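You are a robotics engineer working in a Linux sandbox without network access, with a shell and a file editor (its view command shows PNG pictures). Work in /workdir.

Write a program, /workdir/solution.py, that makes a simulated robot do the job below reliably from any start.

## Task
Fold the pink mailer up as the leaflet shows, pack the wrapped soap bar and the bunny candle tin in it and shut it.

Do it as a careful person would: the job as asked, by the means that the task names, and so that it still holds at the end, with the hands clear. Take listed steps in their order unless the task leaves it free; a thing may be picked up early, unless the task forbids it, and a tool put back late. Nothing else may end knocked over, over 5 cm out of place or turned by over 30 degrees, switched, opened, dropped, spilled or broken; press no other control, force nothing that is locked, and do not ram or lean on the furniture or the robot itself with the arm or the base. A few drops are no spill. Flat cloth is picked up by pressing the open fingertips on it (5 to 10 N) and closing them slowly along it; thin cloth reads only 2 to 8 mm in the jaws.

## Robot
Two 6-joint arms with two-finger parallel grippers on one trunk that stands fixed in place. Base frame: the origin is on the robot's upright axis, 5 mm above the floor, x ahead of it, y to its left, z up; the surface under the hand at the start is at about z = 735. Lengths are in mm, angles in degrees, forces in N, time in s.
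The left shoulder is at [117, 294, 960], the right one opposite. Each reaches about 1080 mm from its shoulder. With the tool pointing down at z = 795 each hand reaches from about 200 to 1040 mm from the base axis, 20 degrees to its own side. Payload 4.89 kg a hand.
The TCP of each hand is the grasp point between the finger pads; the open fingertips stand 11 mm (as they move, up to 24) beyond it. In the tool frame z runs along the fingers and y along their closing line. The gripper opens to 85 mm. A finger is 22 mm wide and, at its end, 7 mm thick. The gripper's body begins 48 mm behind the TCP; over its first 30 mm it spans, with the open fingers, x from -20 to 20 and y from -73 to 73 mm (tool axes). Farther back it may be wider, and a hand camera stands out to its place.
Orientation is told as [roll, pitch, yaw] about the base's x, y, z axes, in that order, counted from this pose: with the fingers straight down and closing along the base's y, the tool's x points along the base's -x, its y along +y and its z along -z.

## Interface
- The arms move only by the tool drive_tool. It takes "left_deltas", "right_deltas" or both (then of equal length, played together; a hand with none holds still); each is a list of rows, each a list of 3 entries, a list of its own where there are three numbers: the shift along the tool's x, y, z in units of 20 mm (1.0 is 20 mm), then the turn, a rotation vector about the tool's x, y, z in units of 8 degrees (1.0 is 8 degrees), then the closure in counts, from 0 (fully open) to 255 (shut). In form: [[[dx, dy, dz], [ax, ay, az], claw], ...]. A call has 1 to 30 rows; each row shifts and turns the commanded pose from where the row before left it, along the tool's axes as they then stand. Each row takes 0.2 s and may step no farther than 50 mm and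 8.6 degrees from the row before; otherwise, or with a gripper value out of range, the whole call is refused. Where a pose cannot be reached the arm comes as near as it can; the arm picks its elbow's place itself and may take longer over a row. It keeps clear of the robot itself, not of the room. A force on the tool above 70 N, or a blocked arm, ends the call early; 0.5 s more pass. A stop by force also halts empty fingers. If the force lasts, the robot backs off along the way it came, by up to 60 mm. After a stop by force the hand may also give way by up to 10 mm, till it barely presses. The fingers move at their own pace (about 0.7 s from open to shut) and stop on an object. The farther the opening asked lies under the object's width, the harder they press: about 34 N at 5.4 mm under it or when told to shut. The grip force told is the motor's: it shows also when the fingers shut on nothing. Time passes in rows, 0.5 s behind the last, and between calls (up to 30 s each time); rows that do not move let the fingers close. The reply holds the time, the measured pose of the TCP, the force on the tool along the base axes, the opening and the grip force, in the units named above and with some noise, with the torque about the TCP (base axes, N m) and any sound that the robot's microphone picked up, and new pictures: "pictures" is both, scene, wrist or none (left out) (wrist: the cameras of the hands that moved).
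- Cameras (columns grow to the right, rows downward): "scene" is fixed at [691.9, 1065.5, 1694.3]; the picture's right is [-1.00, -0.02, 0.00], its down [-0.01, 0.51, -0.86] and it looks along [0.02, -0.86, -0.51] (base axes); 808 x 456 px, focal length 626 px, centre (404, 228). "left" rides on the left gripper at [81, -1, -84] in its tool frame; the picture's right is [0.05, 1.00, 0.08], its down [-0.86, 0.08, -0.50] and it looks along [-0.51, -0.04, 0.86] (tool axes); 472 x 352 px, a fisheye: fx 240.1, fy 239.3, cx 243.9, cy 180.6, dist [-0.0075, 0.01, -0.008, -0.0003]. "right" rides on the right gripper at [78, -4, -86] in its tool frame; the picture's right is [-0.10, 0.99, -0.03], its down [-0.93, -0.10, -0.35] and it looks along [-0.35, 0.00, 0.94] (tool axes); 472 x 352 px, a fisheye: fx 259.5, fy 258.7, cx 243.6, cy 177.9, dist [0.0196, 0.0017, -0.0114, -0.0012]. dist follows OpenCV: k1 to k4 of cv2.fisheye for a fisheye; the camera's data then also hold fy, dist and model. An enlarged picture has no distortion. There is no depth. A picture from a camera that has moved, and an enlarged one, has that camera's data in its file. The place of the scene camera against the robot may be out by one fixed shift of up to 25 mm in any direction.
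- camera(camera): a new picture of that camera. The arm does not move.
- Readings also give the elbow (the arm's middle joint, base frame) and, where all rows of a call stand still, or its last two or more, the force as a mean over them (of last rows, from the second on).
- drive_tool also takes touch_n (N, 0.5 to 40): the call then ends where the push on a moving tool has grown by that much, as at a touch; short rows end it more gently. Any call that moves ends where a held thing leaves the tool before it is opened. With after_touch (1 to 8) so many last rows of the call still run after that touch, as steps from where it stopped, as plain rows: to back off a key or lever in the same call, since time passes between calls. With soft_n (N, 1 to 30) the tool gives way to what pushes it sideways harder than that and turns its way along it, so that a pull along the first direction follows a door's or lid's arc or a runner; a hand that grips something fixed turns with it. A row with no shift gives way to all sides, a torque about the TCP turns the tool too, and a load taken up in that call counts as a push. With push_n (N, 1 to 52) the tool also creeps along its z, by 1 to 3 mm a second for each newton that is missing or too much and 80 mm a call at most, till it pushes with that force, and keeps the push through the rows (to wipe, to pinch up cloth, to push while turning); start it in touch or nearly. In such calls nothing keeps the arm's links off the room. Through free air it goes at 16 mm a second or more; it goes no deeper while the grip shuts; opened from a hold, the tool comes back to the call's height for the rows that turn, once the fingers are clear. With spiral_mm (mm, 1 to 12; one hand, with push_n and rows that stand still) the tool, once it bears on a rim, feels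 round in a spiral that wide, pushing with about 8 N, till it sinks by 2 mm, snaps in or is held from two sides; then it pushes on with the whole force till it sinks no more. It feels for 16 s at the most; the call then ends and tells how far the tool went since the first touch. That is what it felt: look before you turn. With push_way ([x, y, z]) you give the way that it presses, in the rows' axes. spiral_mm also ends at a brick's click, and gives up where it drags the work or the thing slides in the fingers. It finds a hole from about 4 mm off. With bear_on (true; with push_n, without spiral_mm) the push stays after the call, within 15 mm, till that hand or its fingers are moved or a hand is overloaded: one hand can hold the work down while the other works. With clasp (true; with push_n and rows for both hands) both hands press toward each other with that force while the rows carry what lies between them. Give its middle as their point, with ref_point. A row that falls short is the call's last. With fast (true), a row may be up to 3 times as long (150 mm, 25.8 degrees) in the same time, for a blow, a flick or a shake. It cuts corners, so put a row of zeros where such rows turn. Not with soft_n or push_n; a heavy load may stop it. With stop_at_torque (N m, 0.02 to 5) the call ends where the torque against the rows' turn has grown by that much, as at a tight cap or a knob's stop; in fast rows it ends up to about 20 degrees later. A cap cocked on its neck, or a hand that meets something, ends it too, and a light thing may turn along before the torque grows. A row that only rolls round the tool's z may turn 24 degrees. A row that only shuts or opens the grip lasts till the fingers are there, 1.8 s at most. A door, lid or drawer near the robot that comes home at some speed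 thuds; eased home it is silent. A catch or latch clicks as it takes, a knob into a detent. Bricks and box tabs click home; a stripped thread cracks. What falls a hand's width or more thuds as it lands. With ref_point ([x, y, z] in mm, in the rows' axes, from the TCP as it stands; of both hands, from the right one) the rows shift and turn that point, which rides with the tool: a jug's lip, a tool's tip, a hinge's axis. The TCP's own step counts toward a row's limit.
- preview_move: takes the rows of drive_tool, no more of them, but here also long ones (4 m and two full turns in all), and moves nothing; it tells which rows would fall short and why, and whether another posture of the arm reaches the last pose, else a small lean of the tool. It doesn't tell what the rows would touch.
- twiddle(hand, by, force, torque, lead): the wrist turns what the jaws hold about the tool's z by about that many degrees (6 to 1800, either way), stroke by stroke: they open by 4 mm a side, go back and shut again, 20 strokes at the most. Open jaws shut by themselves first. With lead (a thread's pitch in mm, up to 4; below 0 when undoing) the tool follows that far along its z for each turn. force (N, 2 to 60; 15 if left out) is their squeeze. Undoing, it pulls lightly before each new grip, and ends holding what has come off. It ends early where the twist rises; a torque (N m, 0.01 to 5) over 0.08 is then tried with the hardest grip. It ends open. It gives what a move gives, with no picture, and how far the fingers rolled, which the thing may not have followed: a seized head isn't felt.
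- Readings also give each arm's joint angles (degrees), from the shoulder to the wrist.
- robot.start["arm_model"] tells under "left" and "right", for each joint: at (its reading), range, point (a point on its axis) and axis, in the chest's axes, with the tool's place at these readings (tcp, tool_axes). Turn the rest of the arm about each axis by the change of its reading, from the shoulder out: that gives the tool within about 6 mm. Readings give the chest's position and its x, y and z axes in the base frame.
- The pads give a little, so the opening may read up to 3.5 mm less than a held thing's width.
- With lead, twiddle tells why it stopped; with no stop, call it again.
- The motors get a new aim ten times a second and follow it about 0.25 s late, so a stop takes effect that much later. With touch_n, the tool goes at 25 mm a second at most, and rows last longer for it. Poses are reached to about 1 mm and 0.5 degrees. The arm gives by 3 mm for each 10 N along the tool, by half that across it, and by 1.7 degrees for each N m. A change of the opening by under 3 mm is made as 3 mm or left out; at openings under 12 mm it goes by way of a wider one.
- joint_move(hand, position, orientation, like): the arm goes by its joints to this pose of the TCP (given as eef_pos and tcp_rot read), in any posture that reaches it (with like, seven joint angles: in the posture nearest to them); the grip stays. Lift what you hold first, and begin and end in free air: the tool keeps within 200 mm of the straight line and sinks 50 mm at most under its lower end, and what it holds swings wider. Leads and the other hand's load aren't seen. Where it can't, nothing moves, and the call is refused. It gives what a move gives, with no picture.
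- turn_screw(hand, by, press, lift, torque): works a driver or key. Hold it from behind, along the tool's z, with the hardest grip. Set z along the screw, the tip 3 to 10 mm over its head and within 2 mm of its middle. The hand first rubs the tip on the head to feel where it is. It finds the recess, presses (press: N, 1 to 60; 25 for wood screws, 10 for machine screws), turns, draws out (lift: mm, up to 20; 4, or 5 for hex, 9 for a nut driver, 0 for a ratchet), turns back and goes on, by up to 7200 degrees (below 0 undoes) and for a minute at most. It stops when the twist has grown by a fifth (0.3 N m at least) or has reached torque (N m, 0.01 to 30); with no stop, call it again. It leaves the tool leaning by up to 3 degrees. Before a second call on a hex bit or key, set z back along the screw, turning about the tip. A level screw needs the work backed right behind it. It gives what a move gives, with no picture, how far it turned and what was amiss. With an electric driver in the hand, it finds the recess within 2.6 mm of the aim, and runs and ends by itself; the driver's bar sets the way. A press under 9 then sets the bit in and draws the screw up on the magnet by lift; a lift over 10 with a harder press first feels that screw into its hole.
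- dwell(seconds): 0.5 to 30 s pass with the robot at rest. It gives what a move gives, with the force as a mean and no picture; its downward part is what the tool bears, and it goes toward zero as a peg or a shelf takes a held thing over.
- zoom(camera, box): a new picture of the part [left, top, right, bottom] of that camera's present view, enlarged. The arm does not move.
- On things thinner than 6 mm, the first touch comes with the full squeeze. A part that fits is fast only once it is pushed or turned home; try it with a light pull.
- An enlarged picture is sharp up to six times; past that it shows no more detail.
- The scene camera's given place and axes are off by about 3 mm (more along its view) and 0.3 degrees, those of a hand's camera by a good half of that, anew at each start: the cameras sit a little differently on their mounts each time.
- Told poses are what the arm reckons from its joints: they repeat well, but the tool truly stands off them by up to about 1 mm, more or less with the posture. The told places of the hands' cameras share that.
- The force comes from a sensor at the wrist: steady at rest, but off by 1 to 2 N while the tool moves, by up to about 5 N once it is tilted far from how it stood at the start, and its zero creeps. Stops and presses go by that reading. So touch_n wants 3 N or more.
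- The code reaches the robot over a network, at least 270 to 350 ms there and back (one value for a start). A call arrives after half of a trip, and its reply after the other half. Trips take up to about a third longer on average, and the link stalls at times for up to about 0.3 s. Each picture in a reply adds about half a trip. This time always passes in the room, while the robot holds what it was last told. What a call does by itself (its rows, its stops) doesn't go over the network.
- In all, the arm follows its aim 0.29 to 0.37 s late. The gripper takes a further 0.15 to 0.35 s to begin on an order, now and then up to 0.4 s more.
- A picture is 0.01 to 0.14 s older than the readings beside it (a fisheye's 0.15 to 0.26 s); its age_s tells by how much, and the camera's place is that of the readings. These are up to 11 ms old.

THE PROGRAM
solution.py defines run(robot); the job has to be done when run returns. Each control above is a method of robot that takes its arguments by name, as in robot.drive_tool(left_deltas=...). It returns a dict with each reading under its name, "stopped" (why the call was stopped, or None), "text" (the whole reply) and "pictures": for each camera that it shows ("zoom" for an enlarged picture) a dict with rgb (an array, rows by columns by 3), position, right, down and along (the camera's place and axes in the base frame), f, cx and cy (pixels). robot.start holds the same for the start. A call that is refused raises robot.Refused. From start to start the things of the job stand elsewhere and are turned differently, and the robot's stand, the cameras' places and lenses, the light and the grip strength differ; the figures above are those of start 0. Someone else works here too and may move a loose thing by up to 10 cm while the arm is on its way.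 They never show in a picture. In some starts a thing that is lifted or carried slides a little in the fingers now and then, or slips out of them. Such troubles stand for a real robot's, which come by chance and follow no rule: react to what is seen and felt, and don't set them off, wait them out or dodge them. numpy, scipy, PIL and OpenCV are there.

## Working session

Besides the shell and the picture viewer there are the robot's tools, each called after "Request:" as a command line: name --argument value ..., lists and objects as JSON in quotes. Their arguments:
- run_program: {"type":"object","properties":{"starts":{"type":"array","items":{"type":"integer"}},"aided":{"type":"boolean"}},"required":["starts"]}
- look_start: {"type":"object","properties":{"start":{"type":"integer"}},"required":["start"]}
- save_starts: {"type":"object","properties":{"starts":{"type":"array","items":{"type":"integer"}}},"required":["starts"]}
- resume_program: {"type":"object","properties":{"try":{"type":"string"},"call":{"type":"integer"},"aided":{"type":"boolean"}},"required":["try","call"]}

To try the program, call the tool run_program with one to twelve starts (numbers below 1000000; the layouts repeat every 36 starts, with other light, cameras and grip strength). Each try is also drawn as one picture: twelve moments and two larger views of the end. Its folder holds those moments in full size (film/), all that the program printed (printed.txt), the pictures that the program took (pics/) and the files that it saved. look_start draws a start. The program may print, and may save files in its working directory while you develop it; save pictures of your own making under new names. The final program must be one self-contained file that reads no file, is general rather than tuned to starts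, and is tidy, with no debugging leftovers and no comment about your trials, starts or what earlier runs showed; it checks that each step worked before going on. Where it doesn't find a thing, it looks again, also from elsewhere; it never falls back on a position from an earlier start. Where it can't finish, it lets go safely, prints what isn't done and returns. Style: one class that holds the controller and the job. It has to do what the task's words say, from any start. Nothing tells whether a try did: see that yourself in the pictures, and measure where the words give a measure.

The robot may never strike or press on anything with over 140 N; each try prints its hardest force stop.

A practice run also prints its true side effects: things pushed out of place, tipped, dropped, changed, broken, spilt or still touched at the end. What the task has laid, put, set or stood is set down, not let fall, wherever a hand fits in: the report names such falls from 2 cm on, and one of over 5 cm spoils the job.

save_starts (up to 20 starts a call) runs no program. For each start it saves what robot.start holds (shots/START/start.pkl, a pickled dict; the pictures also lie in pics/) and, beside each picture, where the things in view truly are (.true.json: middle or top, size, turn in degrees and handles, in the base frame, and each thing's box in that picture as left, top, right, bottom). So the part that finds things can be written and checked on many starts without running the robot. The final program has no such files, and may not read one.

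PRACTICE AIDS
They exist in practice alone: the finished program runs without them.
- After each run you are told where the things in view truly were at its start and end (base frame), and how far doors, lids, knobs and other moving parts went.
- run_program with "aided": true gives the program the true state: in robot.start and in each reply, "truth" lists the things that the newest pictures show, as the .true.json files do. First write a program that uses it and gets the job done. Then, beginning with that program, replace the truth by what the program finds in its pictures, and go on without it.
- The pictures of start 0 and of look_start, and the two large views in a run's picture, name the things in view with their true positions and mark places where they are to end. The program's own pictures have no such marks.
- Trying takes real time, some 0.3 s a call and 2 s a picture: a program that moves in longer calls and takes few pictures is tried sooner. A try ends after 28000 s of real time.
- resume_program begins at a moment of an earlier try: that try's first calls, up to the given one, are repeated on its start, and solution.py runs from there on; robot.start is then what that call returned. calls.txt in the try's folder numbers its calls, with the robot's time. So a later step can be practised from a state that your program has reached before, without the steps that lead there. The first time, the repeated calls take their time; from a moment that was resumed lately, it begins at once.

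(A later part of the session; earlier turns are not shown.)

```bash
cd /workdir && cat src/a_geometry* src/b_model* src/c_poses*
```

```text
"""Fold the pink mailer, pack the soap bar and the candle tin in it, and shut it.

Lengths are in mm and angles in degrees. A hand is named by its side g: +1 right, -1 left.
The mailer's frame has its origin under the middle of the base, X to the right and Y toward the lid.
A pose is the TCP's position, its rotation matrix and the jaws' opening.
"""
import re
from itertools import product

import cv2
import numpy as np
from scipy import ndimage
from scipy.optimize import least_squares
from scipy.spatial.transform import Rotation

HANDS = (1, -1)
NAME = {1: "right", -1: "left"}


# ---------------------------------------------------------------- geometry

def vec(*a):
    return np.array(a, float)


def sin(a):
    return np.sin(np.radians(a))


def cos(a):
    return np.cos(np.radians(a))


def norm(v):
    return np.linalg.norm(v, axis=-1)


def wrap(a):
    return (a + 180) % 360 - 180


def turn(x=0.0, y=0.0, z=0.0):
    """Rotation matrix of a rotation vector."""
    return cv2.Rodrigues(np.radians([x, y, z]))[0]


def turn_between(A, B):
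    """Rotation vector that leads from A to B, in A's axes."""
    return Rotation.from_matrix(A.T @ B).as_rotvec(degrees=True)


UP = vec(0, 0, 1)
FLIP_X = np.diag([-1.0, 1, 1])
FLIP_Y = np.diag([1.0, -1, 1])


def aim(camera, x=0.0, y=0.0):
    """Fingers down with the camera at this azimuth, the wrist then leaning toward +x and +y."""
    return turn(-y, x) @ turn(z=camera) @ np.diag([1.0, -1, -1])


def unaim(R):
    """The arguments of aim that give R."""
    back = -R[:, 2]
    lean = back[:2] / np.sinc(np.arccos(np.clip(back[2], -1, 1)) / np.pi)
    x, y = np.degrees(lean)
    side = turn(y, -x) @ R[:, 0]
    return vec(np.degrees(np.arctan2(side[1], side[0])), x, y)


def shifted(pose, x=0.0, y=0.0, z=0.0):
    return (pose[0] + vec(x, y, z), *pose[1:])


def backed(pose, distance):
    return (pose[0] - distance * pose[1][:, 2], *pose[1:])


def opened(pose, opening):
    return pose[0], pose[1], opening


def placed(frame, pose, g=1):
    """Base-frame pose of a pose given in frame (x, y, z, yaw); mirrored in X for g = -1."""
    p, R = np.asarray(pose[0], float), pose[1]
    if g < 0:
        p, R = p @ FLIP_X, FLIP_X @ R @ FLIP_Y
    B = turn(z=frame[3])
    return (frame[:3] + p @ B.T, B @ R, *pose[2:])


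def stacked(poses):
    return np.array([q[0] for q in poses], float), np.array([q[1] for q in poses])


# ---------------------------------------------------------------- the arms

ARM_ROOT = vec(60, 420, 960)
UPPER_ARM, FOREARM, WRIST_ASIDE, WRIST_BACK, TOOL = 425, 392, 134, 100, 242
TRUNK_FRONT = 130
JOINT_RANGE = np.array([[-170, 170], [-95, 112], [-90, 164], [-66, 273], [15, 165], [-175, 175]])
HAND_BALLS = np.array([(0, 0, -18, 28), (0, 35, -58, 30), (0, -35, -58, 30), (82, 0, -100, 26),
                       (45, 0, -118, 22), (-42, 0, -102, 27), (0, 0, -105, 44), (0, 0, -150, 44),
                       (0, 0, -195, 46), (0, 0, -242, 50), (0, 0, -275, 46)], float)
BALL_RADII = np.r_[HAND_BALLS[:, 3], 55, 50, 62, 48, 48, 52, 75, 75]


def posture(g, p, R):
    """For arrays of tool poses: joint angles, spare reach and the centres of balls that cover the arm."""
    balls = p[:, None] + HAND_BALLS[:, :3] @ R.transpose(0, 2, 1)
    if g > 0:
        p, R = p @ FLIP_Y, FLIP_Y @ R @ FLIP_Y
    z = R[:, :, 2]
    wrist3 = p - TOOL * z - ARM_ROOT
    swing = np.arctan2(wrist3[:, 1], wrist3[:, 0]) + np.arcsin(np.minimum(1, WRIST_ASIDE / norm(wrist3[:, :2])))
    ahead = np.column_stack([np.cos(swing), np.sin(swing), 0 * swing])
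    aside = np.cross(UP, ahead)
    link = np.cross(z, aside)
    link /= norm(link)[:, None]
    wrist2 = wrist3 - WRIST_BACK * link
    wrist1 = wrist2 + WRIST_ASIDE * aside
    span = norm(wrist1)
    bend = np.arccos(np.clip((span ** 2 - UPPER_ARM ** 2 - FOREARM ** 2) / (2 * UPPER_ARM * FOREARM), -1, 1))
    pitch = (np.arctan2((wrist1 * ahead).sum(1), wrist1[:, 2])
             - np.arctan2(FOREARM * np.sin(bend), UPPER_ARM + FOREARM * np.cos(bend)))
    joints = np.column_stack([
        -swing, pitch, bend, pitch + bend + np.arctan2(link[:, 2], (link * ahead).sum(1)),
        np.arccos(np.clip(-(z * aside).sum(1), -1, 1)),
        np.arctan2(-(link * R[:, :, 1]).sum(1), -(link * R[:, :, 0]).sum(1))])
    elbow = UPPER_ARM * (ahead * np.sin(pitch)[:, None] + UP * np.cos(pitch)[:, None])
    forearm = [wrist1 + k * (elbow - wrist1) for k in (0, 0.25, 0.5, 0.75, 1)]
    links = ARM_ROOT + np.stack([wrist2, (wrist1 + wrist2) / 2, *forearm, elbow - WRIST_ASIDE * aside], 1)
    if g > 0:
        links = links @ FLIP_Y
    return np.degrees(joints), UPPER_ARM + FOREARM - span, np.concatenate([balls, links], 1)


def arm_gap(a, b):
    """Least gap between two arms, given by the centres of their balls."""
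    gaps = norm(a[..., :, None, :] - b[..., None, :, :]) - BALL_RADII[:, None] - BALL_RADII
    return gaps.min((-1, -2))


def sweep(g, start, goals, step=40):
    """Poses, a row apart, that lead from start through the goals, rolling the way the last joint allows."""
    poses = []
    for goal in goals:
        a, change = unaim(start[1]), wrap(unaim(goal[1]) - unaim(start[1]))
        ways = []
        for extra in (0, -360 * np.sign(change[0])) if abs(change[0]) > 20 else (0,):
            roll = change + vec(extra, 0, 0)
            n = int(np.ceil(max(norm(goal[0] - start[0]) / step, norm(roll) / 7.2, 1)))
            ways.append([(start[0] + k * (goal[0] - start[0]), aim(*(a + k * roll)), goal[2])
                         for k in np.linspace(0, 1, n + 1)])
        if len(ways) > 1:
            ways.sort(key=lambda way: np.abs(np.diff(posture(g, *stacked(way))[0][:, 5])).sum())
        poses += ways[0][1:]
        start = goal
    return poses


def tip_length(opening):
    """How far the fingertips stand beyond the TCP."""
    return np.sqrt(57.2 ** 2 - (opening / 2 - 5.5) ** 2) - 33


def touching(point, way, R, opening=0, fingers=(-1, 1)):
    """Pose in which the part of the fingertips that leads along way is at point."""
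    corners = np.array([(sx * x, sy * (opening / 2 + y), tip_length(opening) - z)
                        for sx in (-1, 1) for sy in fingers
                        for x, y, z in ((11, 0, 0), (11, 6.3, 0), (7.5, 12, 6))]) @ R.T
    lead = corners @ way
    weight = np.exp((lead - lead.max()) / 1.5)
    middle = weight @ corners / weight.sum()
    return point - middle - way * (lead.max() - middle @ way), R, opening


def tip_at(point, R, edge=0):
    """Pose with the middle of the shut fingertips, or their edge toward +-x of the tool, at point."""
    return vec(*point) - R @ vec(11 * edge, 0, 24), R, 0


# ---------------------------------------------------------------- the mailer

CARD = 2.8
HALF_WIDTH, HALF_DEPTH, WALL, LID = 93.2, 51.5, 63.0, 99.5
BLANK_MIDDLE = vec(0, 50, 0)
ITEMS = {"tin": (52, 52, 18, 0.8), "soap": (81, 51, 21, 0.93)}  # length, width, height, share of that box filled
MAP_MIDDLE, MAP_HALF, MAP_STEP = (700, 0), (600, 1000), 10


def make_panels():
    """name: (parent, point on the hinge, hinge axis, outline in the flat blank)."""
    def whole(half):
        return np.array(half + [(-x, y) for x, y in half[::-1]], float)

    panels = {
        "base": (None, None, None, whole([(93.2, -51.5), (93.2, 51.5)])),
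        "front": ("base", (0, -51.5), (-1, 0), whole([(5, -105), (10.5, -114.3), (90.6, -114.3), (90.6, -51.5)])),
        "back": ("base", (0, 51.5), (1, 0), whole([(90.6, 51.5), (90.6, 114.5)])),
        "lid": ("back", (0, 114.5), (1, 0), whole([(82.6, 114.5), (82.6, 214)])),
        "tuck": ("lid", (0, 214), (1, 0),
                 whole([(77.5, 214), (77.5, 249), (75.8, 257.2), (71, 264.4), (64, 269.1), (55.5, 270.8)]))}
    ear = np.array([(89.9, 54.8), (133.5, 54.8), (137.4, 58.7), (137.4, 96.5), (112.5, 111), (89.9, 112.5)])
    for g in HANDS:
        for name, parent, hinge, outline in (
                ("front ear", "front", 89.9, ear * (1, -1)),
                ("back ear", "back", 89.9, ear),
                ("outer", "base", 93.2, [(93.2, -53), (156.3, -53), (156.3, 53), (93.2, 53)]),
                ("rim", ("outer", g), 156.3, [(156.3, -48.8), (163.2, -48.5), (163.2, 48.5), (156.3, 48.8)]),
                ("inner", ("rim", g), 163.2, [(163.2, -48.5), (224, -45.7), (224, -9.5), (227, -8), (227, 8),
                                              (224, 9.5), (224, 45.7), (163.2, 48.5)]),
                ("wing", "lid", 82, [(82, 117.3), (91, 118.3), (100, 122), (109, 128), (118, 136), (127, 147),
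                                     (136, 159.3), (136, 188.5), (82, 207.7)])):
            panels[name, g] = (parent, (g * hinge, 0), (0, -g), np.array(outline) * (g, 1))
    return panels


PANELS = make_panels()


def make_edge_samples():
    """Points along both faces' outlines: their panel's index, their place and the outline's direction."""
    samples = []
    for index, (_, _, _, outline) in enumerate(PANELS.values()):
        for a, b in zip(outline, np.roll(outline, -1, 0)):
            n = int(norm(b - a) / 6)
            samples += [(index, *(a + (b - a) * (i + 0.5) / n), z, *((b - a) / norm(b - a)), 0)
                        for i in range(n) for z in (-CARD / 2, CARD / 2)]
    samples = np.array(samples)
    return samples[:, 0].astype(int), samples[:, 1:4], samples[:, 4:]


EDGE_PANEL, EDGE_POINT, EDGE_WAY = make_edge_samples()


def panel_frames(frame, folds):
    """name: (rotation, shift) that take a flat panel to its place, for these fold angles."""
    frames = {"base": (turn(z=frame[3]), frame[:3] + UP * CARD / 2)}
    for name, (parent, hinge, axis, _) in PANELS.items():
        if parent:
            R, t = frames[parent]
            Q, h = turn(*(vec(*axis) * folds.get(name, 0))), vec(*hinge, 0)
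            frames[name] = (R @ Q, t + R @ (h - Q @ h))
    return frames


def folded(frame, folds, panel, points):
    """Places of points of the flat blank that lie on the panels with these indices."""
    R, t = (np.array(part)[panel] for part in zip(*panel_frames(frame, folds).values()))
    return np.einsum("nij,nj->ni", R, points) + t


def silhouette(frame, folds, to_pixels, shape):
    """Mask of the mailer in a picture of this shape."""
    mask = np.zeros(shape[:2], np.uint8)
    for name, (R, t) in panel_frames(frame, folds).items():
        corners = PANELS[name][3]
        steps = np.linspace(0, 1, 4, endpoint=False)[:, None]
        ring = (corners[:, None] + steps * (np.roll(corners, -1, 0) - corners)[:, None]).reshape(-1, 2)
        for z in np.linspace(-CARD / 2, CARD / 2, 4):
            pixels = to_pixels(ring @ R[:, :2].T + t + z * R[:, 2])
            cv2.fillPoly(mask, [np.round(pixels * 16).astype(np.int32)], 1, shift=4)
    return mask


# ---------------------------------------------------------------- pictures

def project(view, points, mount=np.zeros(6)):
    """Pixels of base-frame points; mount corrects the camera's place and turn, in the tool's axes."""
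    axes = turn(*view["tool"] @ mount[3:]) @ np.column_stack([view["right"], view["down"], view["along"]])
    x, y, z = np.moveaxis((points - view["position"] - view["tool"] @ mount[:3]) @ axes, -1, 0)
    if view.get("model") == "fisheye":
        r = np.hypot(x, y) + 1e-9
        angle = np.minimum(np.arctan2(r, z), 1.4)
        scale = angle * np.polyval([*view["dist"][::-1], 1], angle ** 2) / r
    else:
        scale = 1 / np.maximum(z, 1)
    return np.stack([view["cx"] + view["f"] * scale * x,
                     view["cy"] + view.get("fy", view["f"]) * scale * y], -1)


def sample(image, pixels):
    """Values of a float image at an array (rows, columns, 2) of pixels; NaN outside it."""
    return cv2.remap(image, pixels.astype(np.float32), None, cv2.INTER_LINEAR, borderValue=(np.nan,) * 4)


def make_view(picture, g, pose, other_arm=()):
    """Adds to a hand's picture its log colours and its paleness, 0 on wood and 1 on card; NaN on the robot."""
    rgb = cv2.GaussianBlur(picture["rgb"].astype(np.float32), (0, 0), 0.7)
    red = rgb[..., 0]
    hidden = ndimage.binary_opening(red < 0.33 * np.percentile(red, 70), np.ones((4, 4))).astype(np.uint8)
    p, R, opening = pose
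    view = dict(picture, hand=g, tool=R)
    for side in (-1, 1):
        finger = np.array([(x, side * (opening / 2 + y), tip_length(opening) - z)
                           for x in (-12, 12) for y, z in ((-1, -1), (9, -1), (14, 7), (32, 50), (-1, 50))])
        cv2.fillConvexPoly(hidden, cv2.convexHull(project(view, p + finger @ R.T).astype(np.int32)), 1)
    for ball, radius in zip(other_arm, BALL_RADII):
        sight = ball - view["position"]
        if sight @ view["along"] > 0.3 * norm(sight):
            cv2.circle(hidden, project(view, ball).astype(int).tolist(), int(view["f"] * radius / norm(sight)), 1, -1)
    colour = np.log(rgb + 6)
    colour[ndimage.binary_dilation(hidden, iterations=4)] = np.nan
    yellow = colour[..., 1] - colour[..., 2]
    card = min(np.nanpercentile(yellow, 2), 0.08)
    wood = np.median(np.append(yellow[yellow > card + 0.13], card + 0.25))
    return dict(view, colour=colour, pale=((wood - yellow) / (wood - card)).astype(np.float32))


def plane_grid(middle, half, step):
    """Level grid of points round middle: rows go along y and columns along x."""
    x, y = np.meshgrid(*(np.arange(-h, h + 0.1, step) for h in np.broadcast_to(half, 2)))
    return np.asarray(middle, float) + np.dstack([x, y, 0 * x])


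def mean_of_known(layers, fill):
    """Mean over the first axis of what is not NaN."""
    count = np.isfinite(layers).sum(0)
    return np.where(count, np.nansum(layers, 0) / np.maximum(count, 1), fill).astype(np.float32)


def match_edges(view, mount, frame, folds, reach):
    """Pairs the mailer's predicted outline with the card's edge in the picture, up to reach mm away.

    Returns the indices of the edge samples that found a partner, the partners' pixels, the outward
    normals scaled to mm a pixel, and how many samples should have been in sight.
    """
    points = folded(frame, folds, EDGE_PANEL, EDGE_POINT)
    pixels = project(view, points, mount)
    way = project(view, folded(frame, folds, EDGE_PANEL, EDGE_POINT + EDGE_WAY), mount) - pixels
    normal = way[:, ::-1] * (1, -1) / (norm(way)[:, None] + 1e-9)
    mask = silhouette(frame, folds, lambda q: 4 * project(view, q, mount), 4 * np.array(view["pale"].shape))
    cover = sample(mask.astype(np.float32), 4 * (pixels[:, None] + vec(-4, -0.5, 0.5, 4)[:, None] * normal[:, None]))
    ahead = (cover[:, 2] + cover[:, 3] < 0.5) & (cover[:, 0] > 0.5)
    behind = (cover[:, 0] + cover[:, 1] < 0.5) & (cover[:, 3] > 0.5)
    normal[behind] *= -1
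    index = np.flatnonzero(ahead | behind)
    if not len(index):
        return index, pixels[:0], normal[:0], 0
    pixels, normal = pixels[index], normal[index]
    scale = norm(points[index] - view["position"]) / view["f"]
    along = np.arange(-40, 40.1, 0.5)
    profile = sample(view["pale"], pixels[:, None] + along[:, None] * normal[:, None])
    kernel = np.r_[np.ones(7), 0, -np.ones(7)] / 7
    step = ndimage.correlate1d(np.clip(profile, -0.1, 1.1), kernel, axis=1)
    in_sight = np.isfinite(step[:, len(along) // 2])
    away = np.abs(along) * scale[:, None] / (reach + 1.5 * scale[:, None])
    step = np.nan_to_num(step) * (away < 1) * (1 - 0.3 * away)
    best = np.clip(step.argmax(1), 8, len(along) - 9)
    found = in_sight & (step.max(1) > 0.25)
    near = np.take_along_axis(profile, best[:, None] + np.arange(-8, 9), 1)
    inside, outside = near[:, :4].mean(1, keepdims=True), near[:, -4:].mean(1, keepdims=True)
    share = np.clip((near[:, 4:-4] - outside) / np.maximum(inside - outside, 0.1), 0.15, 0.85)
    offset = along[best] + (share - 0.5).sum(1) * 0.5 / 0.7
    found &= np.isfinite(offset)
    partners = pixels + offset[:, None] * normal
    return index[found], partners[found], (normal * scale[:, None])[found], in_sight.sum()


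def standing_out(colours, window):
    """How much whiter than the table round it each cell of a grid of log colours is."""
    white = colours @ vec(-1, 1, 0.6)
    known = np.isfinite(white)
    if not known.any():
        return white
    nearest = ndimage.distance_transform_edt(~known, return_distances=False, return_indices=True)
    level = np.median(white[known])
    coded = np.clip((white[tuple(nearest)] - level) * 100 + 128, 0, 255).astype(np.uint8)
    return white - level - (cv2.medianBlur(coded, window) - 128.0) / 100


def outline_of(name, length, width, n=48):
    """Points round the top of the soap or the tin, and their outward normals."""
    angle = (np.arange(n) + 0.5) * 360 / n
    circle = np.column_stack([cos(angle), sin(angle), 0 * angle])
    if name == "tin":
        return circle * width / 2, circle
    square = circle / np.abs(circle).max(1, keepdims=True)
    return square * vec(length, width, 0) / 2, np.trunc(square * 1.001)


def white_blobs(white, grid):
    """Compact white patches of a level grid, as (middle, yaw, length, width, share of that box filled, contrast)."""
    step = grid[0, 1, 0] - grid[0, 0, 0]
    smooth = cv2.GaussianBlur(white, (0, 0), 12 / step)
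    closed = ndimage.grey_closing(white, size=2 * round(4 / step) + 1)
    peaks = (smooth == ndimage.maximum_filter(smooth, round(70 / step))) & (smooth > 0.08)
    blobs = []
    for peak in map(tuple, np.argwhere(peaks)):
        labels = ndimage.label(ndimage.binary_fill_holes(closed > 0.62 * smooth[peak]))[0]
        cells = grid[labels == labels[peak]][:, :2]
        if labels[peak] and 800 < len(cells) * step ** 2 < 8000:
            middle, (a, b), yaw = cv2.minAreaRect(cells.astype(np.float32))
            a, b = a + step / 2, b + step / 2
            filled = len(cells) * step ** 2 / (a * b)
            blobs.append((vec(*middle), yaw + 90 * (b > a), max(a, b), min(a, b), filled, smooth[peak]))
    return blobs


# ---------------------------------------------------------------- the right hand's poses in the mailer's frame

HOME = (vec(265, -10, 190), aim(-45), 0)
LOOKOUT = (vec(135, -15, 280), aim(0, 8), 85)
CALIBRATION = [(vec(-10, 40, 260), aim(-165), 85), (vec(0, -20, 280), aim(-90, 0, -12), 85), LOOKOUT]
LEDGE = aim(180, 50)


def pressing(x, y, z, R, opening=0):
    return touching(vec(x, y, z), -UP, R, opening)


HOLD_BASE = pressing(35, -8, CARD, aim(-90, 0, -12), 85)
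HOLD_SIDE = pressing(170, 0, CARD, aim(0, 25), 74)
HOLD_INSIDE = pressing(42, 10, CARD, aim(-55, 5, -19))
HOLD_RIM = pressing(91.5, -34, 66, aim(0, 20, -10))
IN_FRONT = (vec(140, -65, 200), aim(-65, 10, -12), 0)
WAY_INSIDE = [IN_FRONT, shifted(HOLD_INSIDE, 15, -60, 95), shifted(HOLD_INSIDE, 5, -28, 50), shifted(HOLD_INSIDE, 0, -6, 20)]


def blend(table, x):
    """Row of a table, interpolated at x in its first column."""
    table = np.array(table, float)
    return [np.interp(x, table[:, 0], column) for column in table.T[1:]]


def wall_face(x, side, angle, radius):
    """Point on the outside of the front (side -1) or back (+1) wall, folded to this angle."""
    return vec(x, side * (HALF_DEPTH + radius * cos(angle) + CARD / 2 * sin(angle)),
               radius * sin(angle) + CARD / 2 * (1 - cos(angle)))


def front_pinch(camera, lean, tilt=0, lift=0):
    return (vec(0, -HALF_DEPTH - 34 * sin(tilt), CARD / 2 + 34 * cos(tilt) + lift),
            turn(tilt) @ aim(camera, lean), 0)


def under_lid(angle, x=58):
    return tip_at((x, HALF_DEPTH + 200 * cos(angle), CARD / 2 + 200 * sin(angle)), LEDGE, 1)


def back_push(angle):
    """Fingertips behind the raised lid; they slide down on to the back wall as it folds over."""
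    radius, x, y = blend([(98, 155, 28, 24), (112, 110, 18, 20), (128, 55, 10, 8), (150, 58, 10, 0)], angle)
    return touching(wall_face(20, 1, angle, radius), vec(0, -sin(angle), cos(angle)), aim(180, x, y))


def ear_push(side, angle):
    """Fingertips low on the outside of a front (side -1) or back (+1) ear."""
    R = aim(*blend([(-30, 35, 38, 18), (0, 35, 40, 12), (30, 25, 38, 0), (60, 0, 28, -10), (90, -30, 16, -16),
                    (120, -50, 8, -18), (150, -70, 4, -22), (175, -85, 2, -25)] if side > 0 else
                   [(-30, -110, -5, -24), (0, -110, 4, -22), (30, -120, 18, -24), (60, -135, 27, -17),
                    (90, -145, 20, -9), (120, -135, 12, -5), (150, -115, 7, -3), (175, -95, 2, -2)], angle))
    along, way = vec(cos(angle), -side * sin(angle), 0), vec(-sin(angle), -side * cos(angle), 0)
    p = touching(vec(89.9, side * HALF_DEPTH, 0) + 37 * along - CARD / 2 * way, way, R)[0]
    return vec(p[0], p[1], pressing(0, 0, 7, R)[0][2]), R, 0


def inner_face(outer, rim, slope, radius, y):
    """Point on the inner side wall's outside, and the way to push it, for these angles of the side."""
    way = vec(-sin(slope), 0, cos(slope))
    parts = ((WALL, outer), (6.9, outer + rim), (radius, slope))
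    return vec(HALF_WIDTH, y, CARD / 2) + sum(n * vec(cos(a), 0, sin(a)) for n, a in parts) - CARD / 2 * way, way


def side_push(outer, bend, radius):
    """Fingertips under the inner side wall, which is bent this far against the outer one."""
    return tip_at(inner_face(outer, 10, outer + bend, radius, -21)[0], aim(0, outer / 4, -outer / 9), -1)


def straddle(slope, radius, lean, forward, camera=-90):
    """One finger on the inner side wall and, once that has come over, the other outside the outer wall."""
    R = turn(forward * -camera / 90) @ aim(camera, lean)
    point, way = inner_face(90, np.interp(slope, (235, 270), (12, 60)), slope, radius,
                            -10 * (1 + camera / 90) + 1.4 * (forward - 22))
    opening = max(0, (95 - point[0]) / cos(lean) * np.interp(slope, (140, 175), (0, 1)))
    return touching(point, way, R, opening, (-np.sign(R[0, 1]),) if opening else (-1, 1))


def astride(height, opening):
    """Jaws either side of a rolled side wall, with the palm at about this height."""
    return vec(90, 11, height - 30.7), aim(-90, 0, -35), opening


def wing_push(angle):
    R = aim(-90, *blend([(-20, 20, 8), (0, 20, 5), (45, 26, 5), (90, 30, -15), (120, 20, -32), (170, 3, -38)], angle))
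    along, way = vec(cos(angle), -sin(angle), 0), vec(-sin(angle), -cos(angle), 0)
    hinge = vec(82, np.interp(angle, (-20, 0, 60, 120, 160), (55, 46, 44, 54, 60)), 112)
    return touching(hinge + 42 * along - CARD / 2 * way, way, R)


def tuck_drag(lean, bend, radius):
    """Front finger of the open jaws on the tuck flap, with the lid leaning forward by lean."""
    way = vec(0, -cos(lean + bend), -sin(lean + bend))
    point = vec(20, 49, 64.4) + sum(n * vec(0, -sin(a), cos(a)) for n, a in ((LID, lean), (radius, lean + bend)))
    return touching(point - CARD / 2 * way, way, aim(0), 50, (1,))


def lid_close(forward, height, lean):
    """Open jaws over the lid's front fold, the front fingertip this far from the lid's hinge."""
    R = aim(0, 0, -lean)
    return vec(20, 50.2 - forward, 64.4 + height) - R @ vec(0, 25, tip_length(50)), R, 50


def item_grip(name, camera, lean, opening):
    """Jaws round the top of the soap or the tin, in a frame under its middle with Y along it."""
    _, width, height, _ = ITEMS[name]
    R = aim(camera, 0, -lean)
    return vec(0, 0, height - 11.5) - R[:, 2] * tip_length(width), R, opening


EVERY_HAND = stacked([HOME, *CALIBRATION, HOLD_SIDE, HOLD_INSIDE, tip_at((242, -21, 0), aim(0)), astride(64, 9),
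                      *(ear_push(side, angle) for side in (-1, 1) for angle in (-30, 60, 160)),
                      shifted(ear_push(1, -30), 30, 14, 30), shifted(wing_push(-20), 60, 0, 30), wing_push(158)])
LID_HAND = stacked([tip_at((0, 290, 0), aim(-90)), under_lid(5, 92), under_lid(70), back_push(80),
                    back_push(160), lid_close(130, -12, 0), tuck_drag(-8, 25, 46)])
FLOOR_NEEDED = np.array([(x, y, 0) for half, near, far in ((260, -55, 55), (165, -95, 115), (140, 115, 210), (110, 210, 275),
                                                           (20, 275, 305))
                         for x in np.linspace(-half, half, half // 12 + 2) for y in np.linspace(near, far, 6)])
```

```bash
cd /workdir && cat src/d_move* src/e_see*
```

```text
class MailerJob:
    """The controller and the job."""

    def __init__(self, robot):
        self.robot = robot
        self.reading = robot.start
        self.pose = {g: self.measured(g) for g in HANDS}
        self.clicks = 0
        self.mount = {g: np.zeros(6) for g in HANDS}
        self.frame = vec(700, 0, 740, 0)
        self.folds = {}
        self.springy = set()
        self.items = {}
        self.table = self.heights = self.distances = self.spot = self.lid_hand = self.free_side = None

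    # ------------------------------------------------------------ moving

    def measured(self, g):
        angles = self.reading[NAME[g] + "_tcp_rot"]
        R = Rotation.from_euler("xyz", angles, degrees=True).as_matrix() @ aim(180)
        return vec(*self.reading[NAME[g] + "_eef_pos"]), R, min(self.reading[NAME[g] + "_opening"], 85)

    def force(self, g):
        return vec(*self.reading[NAME[g] + "_contact_force"])

    def local(self, point, g=1):
        """A base-frame point in the mailer's frame, mirrored for the left hand."""
        return (point - self.frame[:3]) @ turn(z=self.frame[3]) * vec(g, 1, 1)

    def fingertip(self, g, edge=0):
        p, R, _ = self.measured(g)
        return self.local(p + R @ vec(11 * edge, 0, 24), g)

    def play(self, ways, rest=0, **options):
        """Drives the hands through poses that are a row apart, then rests; tells whether a touch ended it."""
        count = max(map(len, ways.values())) + rest
        ways = {g: (way + way[-1:] * count)[:count] for g, way in ways.items()}
        done = 0
        while done < count:
            deltas = {}
            for g, way in ways.items():
                rows = deltas[NAME[g] + "_deltas"] = []
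                for goal in way[done:done + 30]:
                    p, R, _ = self.pose[g]
                    rows.append([((goal[0] - p) @ R / 20).tolist(), (turn_between(R, goal[1]) / 8).tolist(),
                                 int(np.clip(round(255 - 3 * goal[2]), 0, 255))])
                    self.pose[g] = goal
            try:
                self.reading = self.robot.drive_tool(**deltas, **options)
                stop = self.reading["stopped"] or ("out of reach" in self.reading["text"] and "out of reach")
                self.clicks += "click" in self.reading["text"]
            except self.robot.Refused as refusal:
                stop = f"refused: {refusal}"
            if not stop:
                done += 30
                continue
            # After any stop both hands go on from their measured poses.
            pressing_on = {g: [pose] for g, pose in self.pose.items()
                           if g not in ways and norm(pose[0] - self.measured(g)[0]) > 3}
            self.pose = {g: opened(self.measured(g), self.pose[g][2]) for g in HANDS}
            if "held thing" not in stop and "changed by" not in stop:
                raise RuntimeError(f"a move was stopped ({stop})")
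            if pressing_on:
                self.play(pressing_on)
            if "changed by" in stop:
                return True
            done = min(done + int(re.search(r"row (\d+)|$", stop)[1] or 30), count - 1)
        return False

    def drive(self, g, *goals, step=40, **options):
        """Moves a hand through base-frame poses, at most step mm a row."""
        return self.play({g: sweep(g, self.pose[g], goals, step)}, **options)

    def move(self, g, *goals, **options):
        """Moves a hand through poses of the mailer's frame, mirrored for the left hand."""
        return self.drive(g, *(placed(self.frame, goal, g) for goal in goals), **options)

    def grip(self, g, opening):
        """Sets the jaws and returns the opening that they reach."""
        self.drive(g, opened(self.pose[g], opening), rest=3)
        return self.measured(g)[2]

    def rise(self, g, height):
        """Lifts a hand straight up, till its TCP is this high above the table."""
        lack = self.frame[2] + height - self.pose[g][0][2]
        if lack > 1:
            self.drive(g, shifted(self.pose[g], z=lack), step=25)

    def travel(self, goals):
        """Takes both hands through free air, together or in turn, whichever keeps them farther apart."""
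        ways = {g: [self.pose[g]] + sweep(g, self.pose[g], [goals.get(g, self.pose[g])]) for g in HANDS}
        balls = {g: posture(g, *stacked(ways[g]))[2] for g in HANDS}
        rows = np.arange(len(ways[1]) + len(ways[-1]))

        def gap(waits):
            return min(60, arm_gap(*(balls[g][np.clip(rows - waits[g], 0, len(ways[g]) - 1)] for g in HANDS)).min())

        waits = max(({1: 0, -1: 0}, {1: len(ways[-1]), -1: 0}, {1: 0, -1: len(ways[1])}), key=gap)
        self.play({g: ways[g][:1] * waits[g] + ways[g][1:] for g in HANDS}, rest=1)

    def gather(self, pose):
        """Takes both hands to a pose of the mailer's frame and its mirror image."""
        self.travel({g: placed(self.frame, pose, g) for g in HANDS})

    def hold(self, g, pose, force=45):
        """Brings a hand down on a base-frame pose and leaves it pressing there."""
        if norm(self.pose[g][0] - pose[0]) > 70:
            self.drive(g, backed(pose, 70))
        if self.drive(g, shifted(pose, z=12), step=5, touch_n=8):
            raise RuntimeError("the holding hand met something on its way")
        self.drive(g, shifted(pose, z=-0.3 * force), step=6)
        for _ in range(3):
            felt = self.force(g)
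            if abs(felt[2] - force) < 4:
                return
            self.drive(g, shifted(self.pose[g], *0.35 * felt[:2], 0.45 * (felt[2] - force)), step=6)
        if self.force(g)[2] < force / 2:
            raise RuntimeError("the holding hand found nothing to press on")

    def withdraw(self):
        """Lets go and lifts both hands clear."""
        for g in HANDS:
            if self.measured(g)[2] > 1.5:
                self.grip(g, min(85, self.measured(g)[2] + 16))
            self.rise(g, 200)

    # ------------------------------------------------------------ planning

    def room(self, g, p, R):
        """Room to spare in each of these poses, against the arm's limits and all that stands round it."""
        joints, reach, balls = posture(g, p, R)
        heights = balls[..., 2] - self.frame[2]
        gaps = [self.on_table(balls)[..., 1], self.clearance(balls)]
        gaps += [np.hypot(np.maximum(norm(balls[..., :2] - place[:2]) - ITEMS[name][0] / 2, 0), heights - 10)
                 for name, place in self.items.items()]
        gaps = np.min(gaps, 0) - BALL_RADII
        from_trunk = (balls[:, :-5, 0] - BALL_RADII[:-5]).min(1) - TRUNK_FRONT
        from_stops = np.minimum(joints - JOINT_RANGE[:, 0], JOINT_RANGE[:, 1] - joints).min(1)
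        from_table = (heights - BALL_RADII)[:, 1:].min(1)
        return np.min([gaps[:, 1:].min(1), 3 * from_table, reach - 5, from_trunk, 5 * from_stops], 0), balls

    def room_along(self, g, way):
        """Least room on a way of poses; none if the last joint would have to pass its stop."""
        rolls = posture(g, *stacked(way))[0][:, 5]
        return self.room(g, *stacked(way))[0].min() - 1000 * (np.abs(np.diff(rolls)).max() > 180)

    def clearance(self, points):
        """Distance of points from the mapped things."""
        cells = (points - vec(*np.subtract(MAP_MIDDLE, MAP_HALF), self.frame[2])) / MAP_STEP
        return ndimage.map_coordinates(self.distances, np.moveaxis(cells, -1, 0)[::-1], order=1, mode="nearest")

    def parking(self, g, way):
        """Pose for a hand that keeps it clear of the other hand's way."""
        spots = [(vec(x, -g * y, self.frame[2] + 330), aim(180), self.pose[g][2])
                 for x in (340, 420, 500) for y in range(0, 750, 50)]
        room, balls = self.room(g, *stacked(spots))
        gap = arm_gap(balls[:, None], posture(-g, *stacked(way))[2]).min(1)
        detour = norm(stacked(spots)[0] - self.pose[g][0])
        return spots[np.argmax(np.minimum(np.minimum(2 * room, gap), 90) - detour / 50)]

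    def plan_spot(self):
        """Chooses where to fold, so that both hands have room, and which hand does the lid."""
        plans = []
        for depth, left, skew in product(range(85, 330, 20), range(470, 660, 20), (0, 0.5, 1)):
            spot = vec(*placed(self.table, (vec(depth, left, 0), np.eye(3)))[0], skew * self.table[3] - 90)
            floor = placed(spot, (FLOOR_NEEDED, np.eye(3)))[0]
            corners = placed(spot, (vec(0, -HALF_DEPTH, 0) + np.outer(HANDS, (240, 0, 0)), np.eye(3)))[0]
            room = min(self.clearance(floor).min(), self.on_table(corners).min() + 10,
                       *(self.room(g, *placed(spot, EVERY_HAND, g))[0].min() for g in HANDS))
            crowding = sum(np.interp(self.floor_gap(name, place, spot), (0, 1, 20), (14, 4, 0))
                           for name, place in self.items.items())
            for g in HANDS:
                least = min(room, self.room(g, *placed(spot, LID_HAND, g))[0].min(), 35)
                plans.append((least - crowding - abs(spot[0] - 560) / 40 - abs(spot[1]) / 80, g, *spot))
        _, self.lid_hand, *spot = max(plans)
        self.spot = vec(*spot)
        return max(plans)[0]

    @staticmethod
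    def floor_gap(name, place, spot):
        """Gap between an item and the floor that the folding needs."""
        return norm(placed(spot, (FLOOR_NEEDED, np.eye(3)))[0] - place[:3]).min() - 0.58 * ITEMS[name][0]

    def plan_front_wall(self):
        """Room, lifting hand, X and camera azimuth of its finger, and the other hand's holding pose."""
        leans = np.array(list(product((25, 35, 43, 50), range(-15, 200, 15), range(0, 360, 30))))
        holds = stacked([pressing(0, 90, CARD, aim(way + spin, lean * cos(way), lean * sin(way)))
                         for lean, way, spin in leans])
        plans = []
        for g, x, camera in product(HANDS, (-60, -24, 24, 60), (-90, 90)):
            way = [placed(self.frame, tip_at((x, y, z), aim(camera)))
                   for y, z in ((-135, 190), (-135, 0), (-62, 55), (-10, 28))]
            p, R = placed(self.frame, shifted(holds, x))
            room, balls = self.room(-g, p, R)
            room = np.minimum(room, self.room(-g, p + 120 * UP, R)[0])
            room = np.minimum(room, arm_gap(balls[:, None], posture(g, *stacked(way))[2]).min(1))
            room = np.minimum(room, min(self.room_along(g, way), 30))
            merit = room - np.abs(leans[:, 0] - 33) / 3 - 3 * np.abs(sin(leans[:, 2])) - abs(x) / 12 - camera / 40
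            i = merit.argmax()
            plans.append((merit[i], room[i], g, x, camera, (p[i], R[i], 0)))
        return max(plans, key=lambda plan: plan[0])[1:]

    def plan_carry(self):
        """Room, hand and way for taking the blank by its front wall to the folding spot."""
        here, there = self.blank_middle(), placed(self.spot, (BLANK_MIDDLE, np.eye(3)))[0]
        there[2] = here[2]
        short = wrap(self.spot[3] - self.frame[3])
        plans = []
        for swing, detour in product((short, short - 360 * np.sign(short)), (0, 60, 130)):
            frames = []
            for k in np.linspace(0, 1, int(abs(swing) / 12) + 8):
                yaw = self.frame[3] + swing * np.interp(k, (detour / 700, 1 - detour / 900), (0, 1))
                middle = here + k * (there - here) - vec(detour * abs(sin(180 * k)) ** 0.7, 0, 0)
                frames.append(vec(*middle - turn(z=yaw) @ BLANK_MIDDLE, yaw))
            outline = np.array([placed(frame, (EDGE_POINT, np.eye(3)))[0] for frame in frames])
            free = self.clearance(outline).min(1)
            free = min(30, free.min() + 30 - min(30, free[0], free[-1]), outline[..., 0].min() - TRUNK_FRONT)
            for g, camera, lean in product(HANDS, (0, 180), (0, -20, 20)):
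                down, up = front_pinch(camera, lean), front_pinch(camera, lean, 19, 36)
                way = [placed(frames[0], down), *(placed(frame, up) for frame in frames), placed(frames[-1], down)]
                room = min(self.room_along(g, [shifted(way[0], z=150), *way]), 30)
                plans.append((room + free - abs(lean) / 4 - abs(swing) / 20 - detour / 40, room, g, way))
        return max(plans, key=lambda plan: plan[0])[1:]

    def plan_lookout(self, g, place, then):
        """Pose that shows an item from as steeply above as the arm allows, with little turn to the next pose."""
        poses = [(place[:3] + 20 * UP - 115 * R[:, 2], R, 85)
                 for R in (aim(*a) for a in product(range(0, 360, 20), range(-36, 25, 12), range(-36, 37, 12)))]
        p, R = stacked(poses)
        room = np.minimum(self.room(g, p, R)[0], self.room(g, p + 130 * UP, R)[0])
        slant = norm((R @ vec(80, 0, -200))[:, :2])
        roll = np.abs(posture(g, p, R)[0][:, 5] - posture(g, *stacked([then]))[0][0, 5])
        return poses[np.argmax(np.minimum(room, 30) - slant / 5 - roll / 10)]

    def plan_pack(self, name, place, frame):
        """Room, hand and way (over the item, round it, up, ..., over the mailer in frame) for packing an item."""
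        x, y, _ = (place[:3] - frame[:3]) @ turn(z=frame[3])
        yaws = range(0, 360, 30) if name == "tin" else (place[3] - 90, place[3] + 90)
        plans = []
        for g, yaw, camera, lean in product(HANDS, yaws, (-90,), (22, 28)):
            grip = item_grip(name, camera, lean, 85)
            at_item = placed(vec(*place[:3], yaw), grip)
            way = [shifted(at_item, z=120), at_item, shifted(at_item, z=36)]
            room = min(self.room(g, *stacked(way))[0].min(), 30)
            if room > 0:
                side = g if abs(x) < 100 else np.sign(x)
                stops = [(side * 250, max(y, 160), 36)] if y > 0 and abs(x) < 250 else []
                stops += [(side * 240, -25, 75), (side * 150, -25, 80), (0, -25, 80)]
                way += sweep(g, way[-1], [placed(frame, shifted(grip, *stop)) for stop in stops], 30)
                room = min(self.room_along(g, way), 30)
            plans.append((room - abs(lean - 28) - len(way) / 5 + 4 * np.sign(g * x),
                          room, g, grip, way))
        return max(plans, key=lambda plan: plan[0])[1:]

    # ------------------------------------------------------------ seeing

    def photo(self, g):
        picture = self.robot.camera(camera=NAME[g])["pictures"][NAME[g]]
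        return make_view(picture, g, self.measured(g), posture(-g, *stacked([self.measured(-g)]))[2][0])

    def seen(self, view, layer, points):
        return sample(view[layer], project(view, points, self.mount[view["hand"]]))

    def mailer_mask(self, view, folds):
        return silhouette(self.frame, folds, lambda q: project(view, q, self.mount[view["hand"]]), view["pale"].shape)

    def without_mailer(self, view):
        blank = np.where(cv2.dilate(self.mailer_mask(view, self.folds), np.ones((9, 9))), np.float32("nan"), 0)
        return dict(view, pale=view["pale"] + blank, colour=view["colour"] + blank[..., None])

    def fit(self, views, free=(), reach=(12, 5, 2.5), level=False, calibrate=False):
        """Fits the mailer's frame and the folds named in free to the outline in the views.

        With level the table's height is fitted too, with calibrate the cameras' mounts.
        Returns the share of the outline in sight that agrees with the model.
        """
        start = np.r_[self.frame, self.mount[1], self.mount[-1], [self.folds.get(name, 0) for name in free]]
        spread = np.r_[30, 30, 20 * level, 10, np.tile([2, 2, 2, 0.2, 0.2, 0.2], 2) * calibrate, [12] * len(free)]
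        loose = spread > 0

        def adopt(x):
            state = start.copy()
            state[loose] += x[1:] * spread[loose]
            self.frame, self.mount = state[:4], {1: state[4:10], -1: state[10:16]}
            self.folds.update(zip(free, state[16:]))

        def misses(x):
            adopt(x)
            points = folded(self.frame, self.folds, EDGE_PANEL, EDGE_POINT)
            return np.concatenate([
                ((partners - project(view, points[index], self.mount[view["hand"]])) * normal).sum(1)
                - 0.5 * x[0] * norm(normal) for view, (index, partners, normal, _) in zip(views, matches)])

        def cost(x):
            miss = misses(x)
            return np.r_[0.8 * miss / np.sqrt(1 + np.abs(miss) * 4 / limit), x]

        best = np.zeros(1 + loose.sum())
        for limit in reach:
            matches = [match_edges(view, self.mount[view["hand"]], self.frame, self.folds, limit) for view in views]
            best = least_squares(cost, best, max_nfev=10).x
            adopt(best)
        return (np.abs(misses(best)) < 0.8 * reach[-1]).sum() / max(40, sum(match[3] for match in matches))

    def search(self, views, middle, half, yaws):
        """Sets the frame to where the mailer's shape covers the pale part of the views best."""
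        step = 5
        grid = plane_grid((*middle[:2], self.frame[2]), np.add(half, 320), step)
        pale = mean_of_known([np.clip(self.seen(view, "pale", grid), 0, 1) for view in views], 0.5) - 0.5
        eye = views[-1]["position"] - vec(*middle[:2], self.frame[2])

        def shadow(points):
            return (eye + (points - eye) * eye[2] / np.maximum(eye[2] - points[:, 2:], 30))[:, :2] / step + 64

        found = []
        for yaw in yaws:
            shape = silhouette(vec(0, 0, 0, yaw), self.folds, shadow, (129, 129))
            pattern = 2.0 * shape - cv2.dilate(shape, np.ones((13, 13)))
            _, score, _, at = cv2.minMaxLoc(cv2.matchTemplate(pale, pattern.astype(np.float32), cv2.TM_CCORR))
            found.append((score, *grid[at[1] + 64, at[0] + 64], yaw))
        self.frame = vec(*max(found)[1:])

    def scan(self, views, name):
        """Sets a fold to the angle whose silhouette suits the views best, or as near as can be to its last."""
        last = self.folds.get(name, 0)
        pales = [np.nan_to_num(np.clip(view["pale"], 0, 1) - 0.5) for view in views]

        def agreement(angle):
            masks = [self.mailer_mask(view, {**self.folds, name: angle}) for view in views]
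            return sum((mask * pale).sum() for mask, pale in zip(masks, pales)) - abs(angle - last) / 2

        self.folds[name] = max([last, *range(-20 if "ear" in name[0] else 0, 125, 8)], key=agreement)

    def look(self, hands, *moved):
        """Finds the mailer again and measures the folds named in moved; returns how far it has shifted."""
        views = [self.photo(g) for g in hands]
        before, folds = self.frame, dict(self.folds)
        free = {*moved, *self.springy}
        for lost in (False, True):
            if lost:
                self.search(views, before, 200, before[3] + np.arange(-60, 61, 5))
            self.fit(views, free, reach=(20, 8))
            for name in moved:
                self.scan(views, name)
            if self.fit(views, free) > 0.6:
                return norm(self.frame[:2] - before[:2]) + 2 * abs(wrap(self.frame[3] - before[3]))
            self.frame, self.folds = before, dict(folds)
        raise RuntimeError("the mailer is not where it was")

    def find_table(self, views):
        """Finds the table's front right corner as a frame: x runs to the back and y to the left."""
        middle = self.blank_middle()
        grid = plane_grid(middle, 1100, 4)
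        mix = np.float32([[0.33, 2, 0], [0.33, -2, 1.5], [0.33, 0, -1.5]])
        layers = [cv2.GaussianBlur(self.seen(view, "colour", grid) @ mix, (9, 9), 2) for view in views]
        slopes = [mean_of_known([np.gradient(layer, axis=axis) for layer in layers], 0) for axis in (1, 0)]

        def strongest_line(azimuth, distances, extent):
            normal, along = vec(cos(azimuth), sin(azimuth)), vec(-sin(azimuth), cos(azimuth))
            cells = (1100 - distances[:, None, None] * normal + np.arange(*extent, 8)[:, None] * along) / 4
            across = sum(k * np.nan_to_num(sample(slope, cells)) for k, slope in zip(normal, slopes))
            strength = norm(np.median(across, 1))
            return strength.max(), distances[strength.argmax()] * normal

        corners = []
        for yaw in np.arange(-42, 42, 0.5):
            front = strongest_line(yaw, np.arange(80, 560, 2), (-300, 600))
            right = strongest_line(yaw + 90, np.arange(200, 800, 2), (-400, 150))
            corners.append((front[0] * right[0], *(middle[:2] - front[1] - right[1]), middle[2], yaw))
        self.table = vec(*max(corners)[1:])

    def find_items(self, views, middle, half, step):
        """Notes the places of the soap and the tin in this part of the table; returns those it saw."""
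        grid = plane_grid((*middle[:2], self.frame[2] + 19), half, step)
        window = 2 * round(120 / step) + 1
        white = mean_of_known([standing_out(self.seen(self.without_mailer(view), "colour", grid), window)
                               for view in views], 0)
        blobs = [blob for blob in white_blobs(white, grid) if self.on_table(blob[0]).min() > 10]
        found = []
        for name, (length, width, height, fill) in ITEMS.items():
            unlike = [np.hypot(np.hypot(b[2] / length - 1, b[3] / width - 1), b[4] - fill)
                      + norm(b[0] - middle[:2]) / 4000 + 0.02 / b[5] for b in blobs]
            if blobs and min(unlike) < 0.5:
                place, yaw = blobs.pop(np.argmin(unlike))[:2]
                self.items[name] = vec(*place, self.frame[2], yaw)
                found.append(name)
        return found

    def map_things(self, views):
        """Maps how high other things may stand: pale ones are carved, and the far table counts as cluttered."""
        views = [self.without_mailer(view) for view in views]
        grid = plane_grid((*MAP_MIDDLE, self.frame[2]), MAP_HALF, MAP_STEP)
        standing = (self.on_table(grid) > 70).all(-1)
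        self.heights = 130.0 * standing * (norm(grid - self.blank_middle()) > 590)
        for place in self.items.values():
            standing &= norm(grid - place[:3]) > 60
        for height in range(0, 360, 30):
            pale = np.fmin.reduce([self.seen(view, "pale", grid + UP * height) for view in views]) > 0.5
            pale = ndimage.binary_fill_holes(ndimage.binary_closing(pale, iterations=2))
            standing &= ndimage.binary_opening(pale, np.ones((2, 2)))
            self.heights = np.maximum(self.heights, (height + 30) * standing)
        solid = np.arange(0, 700, MAP_STEP)[:, None, None] < self.heights
        solid[0, 0, 0] = True
        self.distances = (ndimage.distance_transform_edt(~solid) - 0.5) * MAP_STEP

    def on_table(self, points):
        """How far points are from the table's front edge and from its right edge."""
        return (points[..., :2] - self.table[:2]) @ turn(z=self.table[3])[:2, :2]

    def blank_middle(self):
        return self.frame[:3] + turn(z=self.frame[3]) @ BLANK_MIDDLE
```

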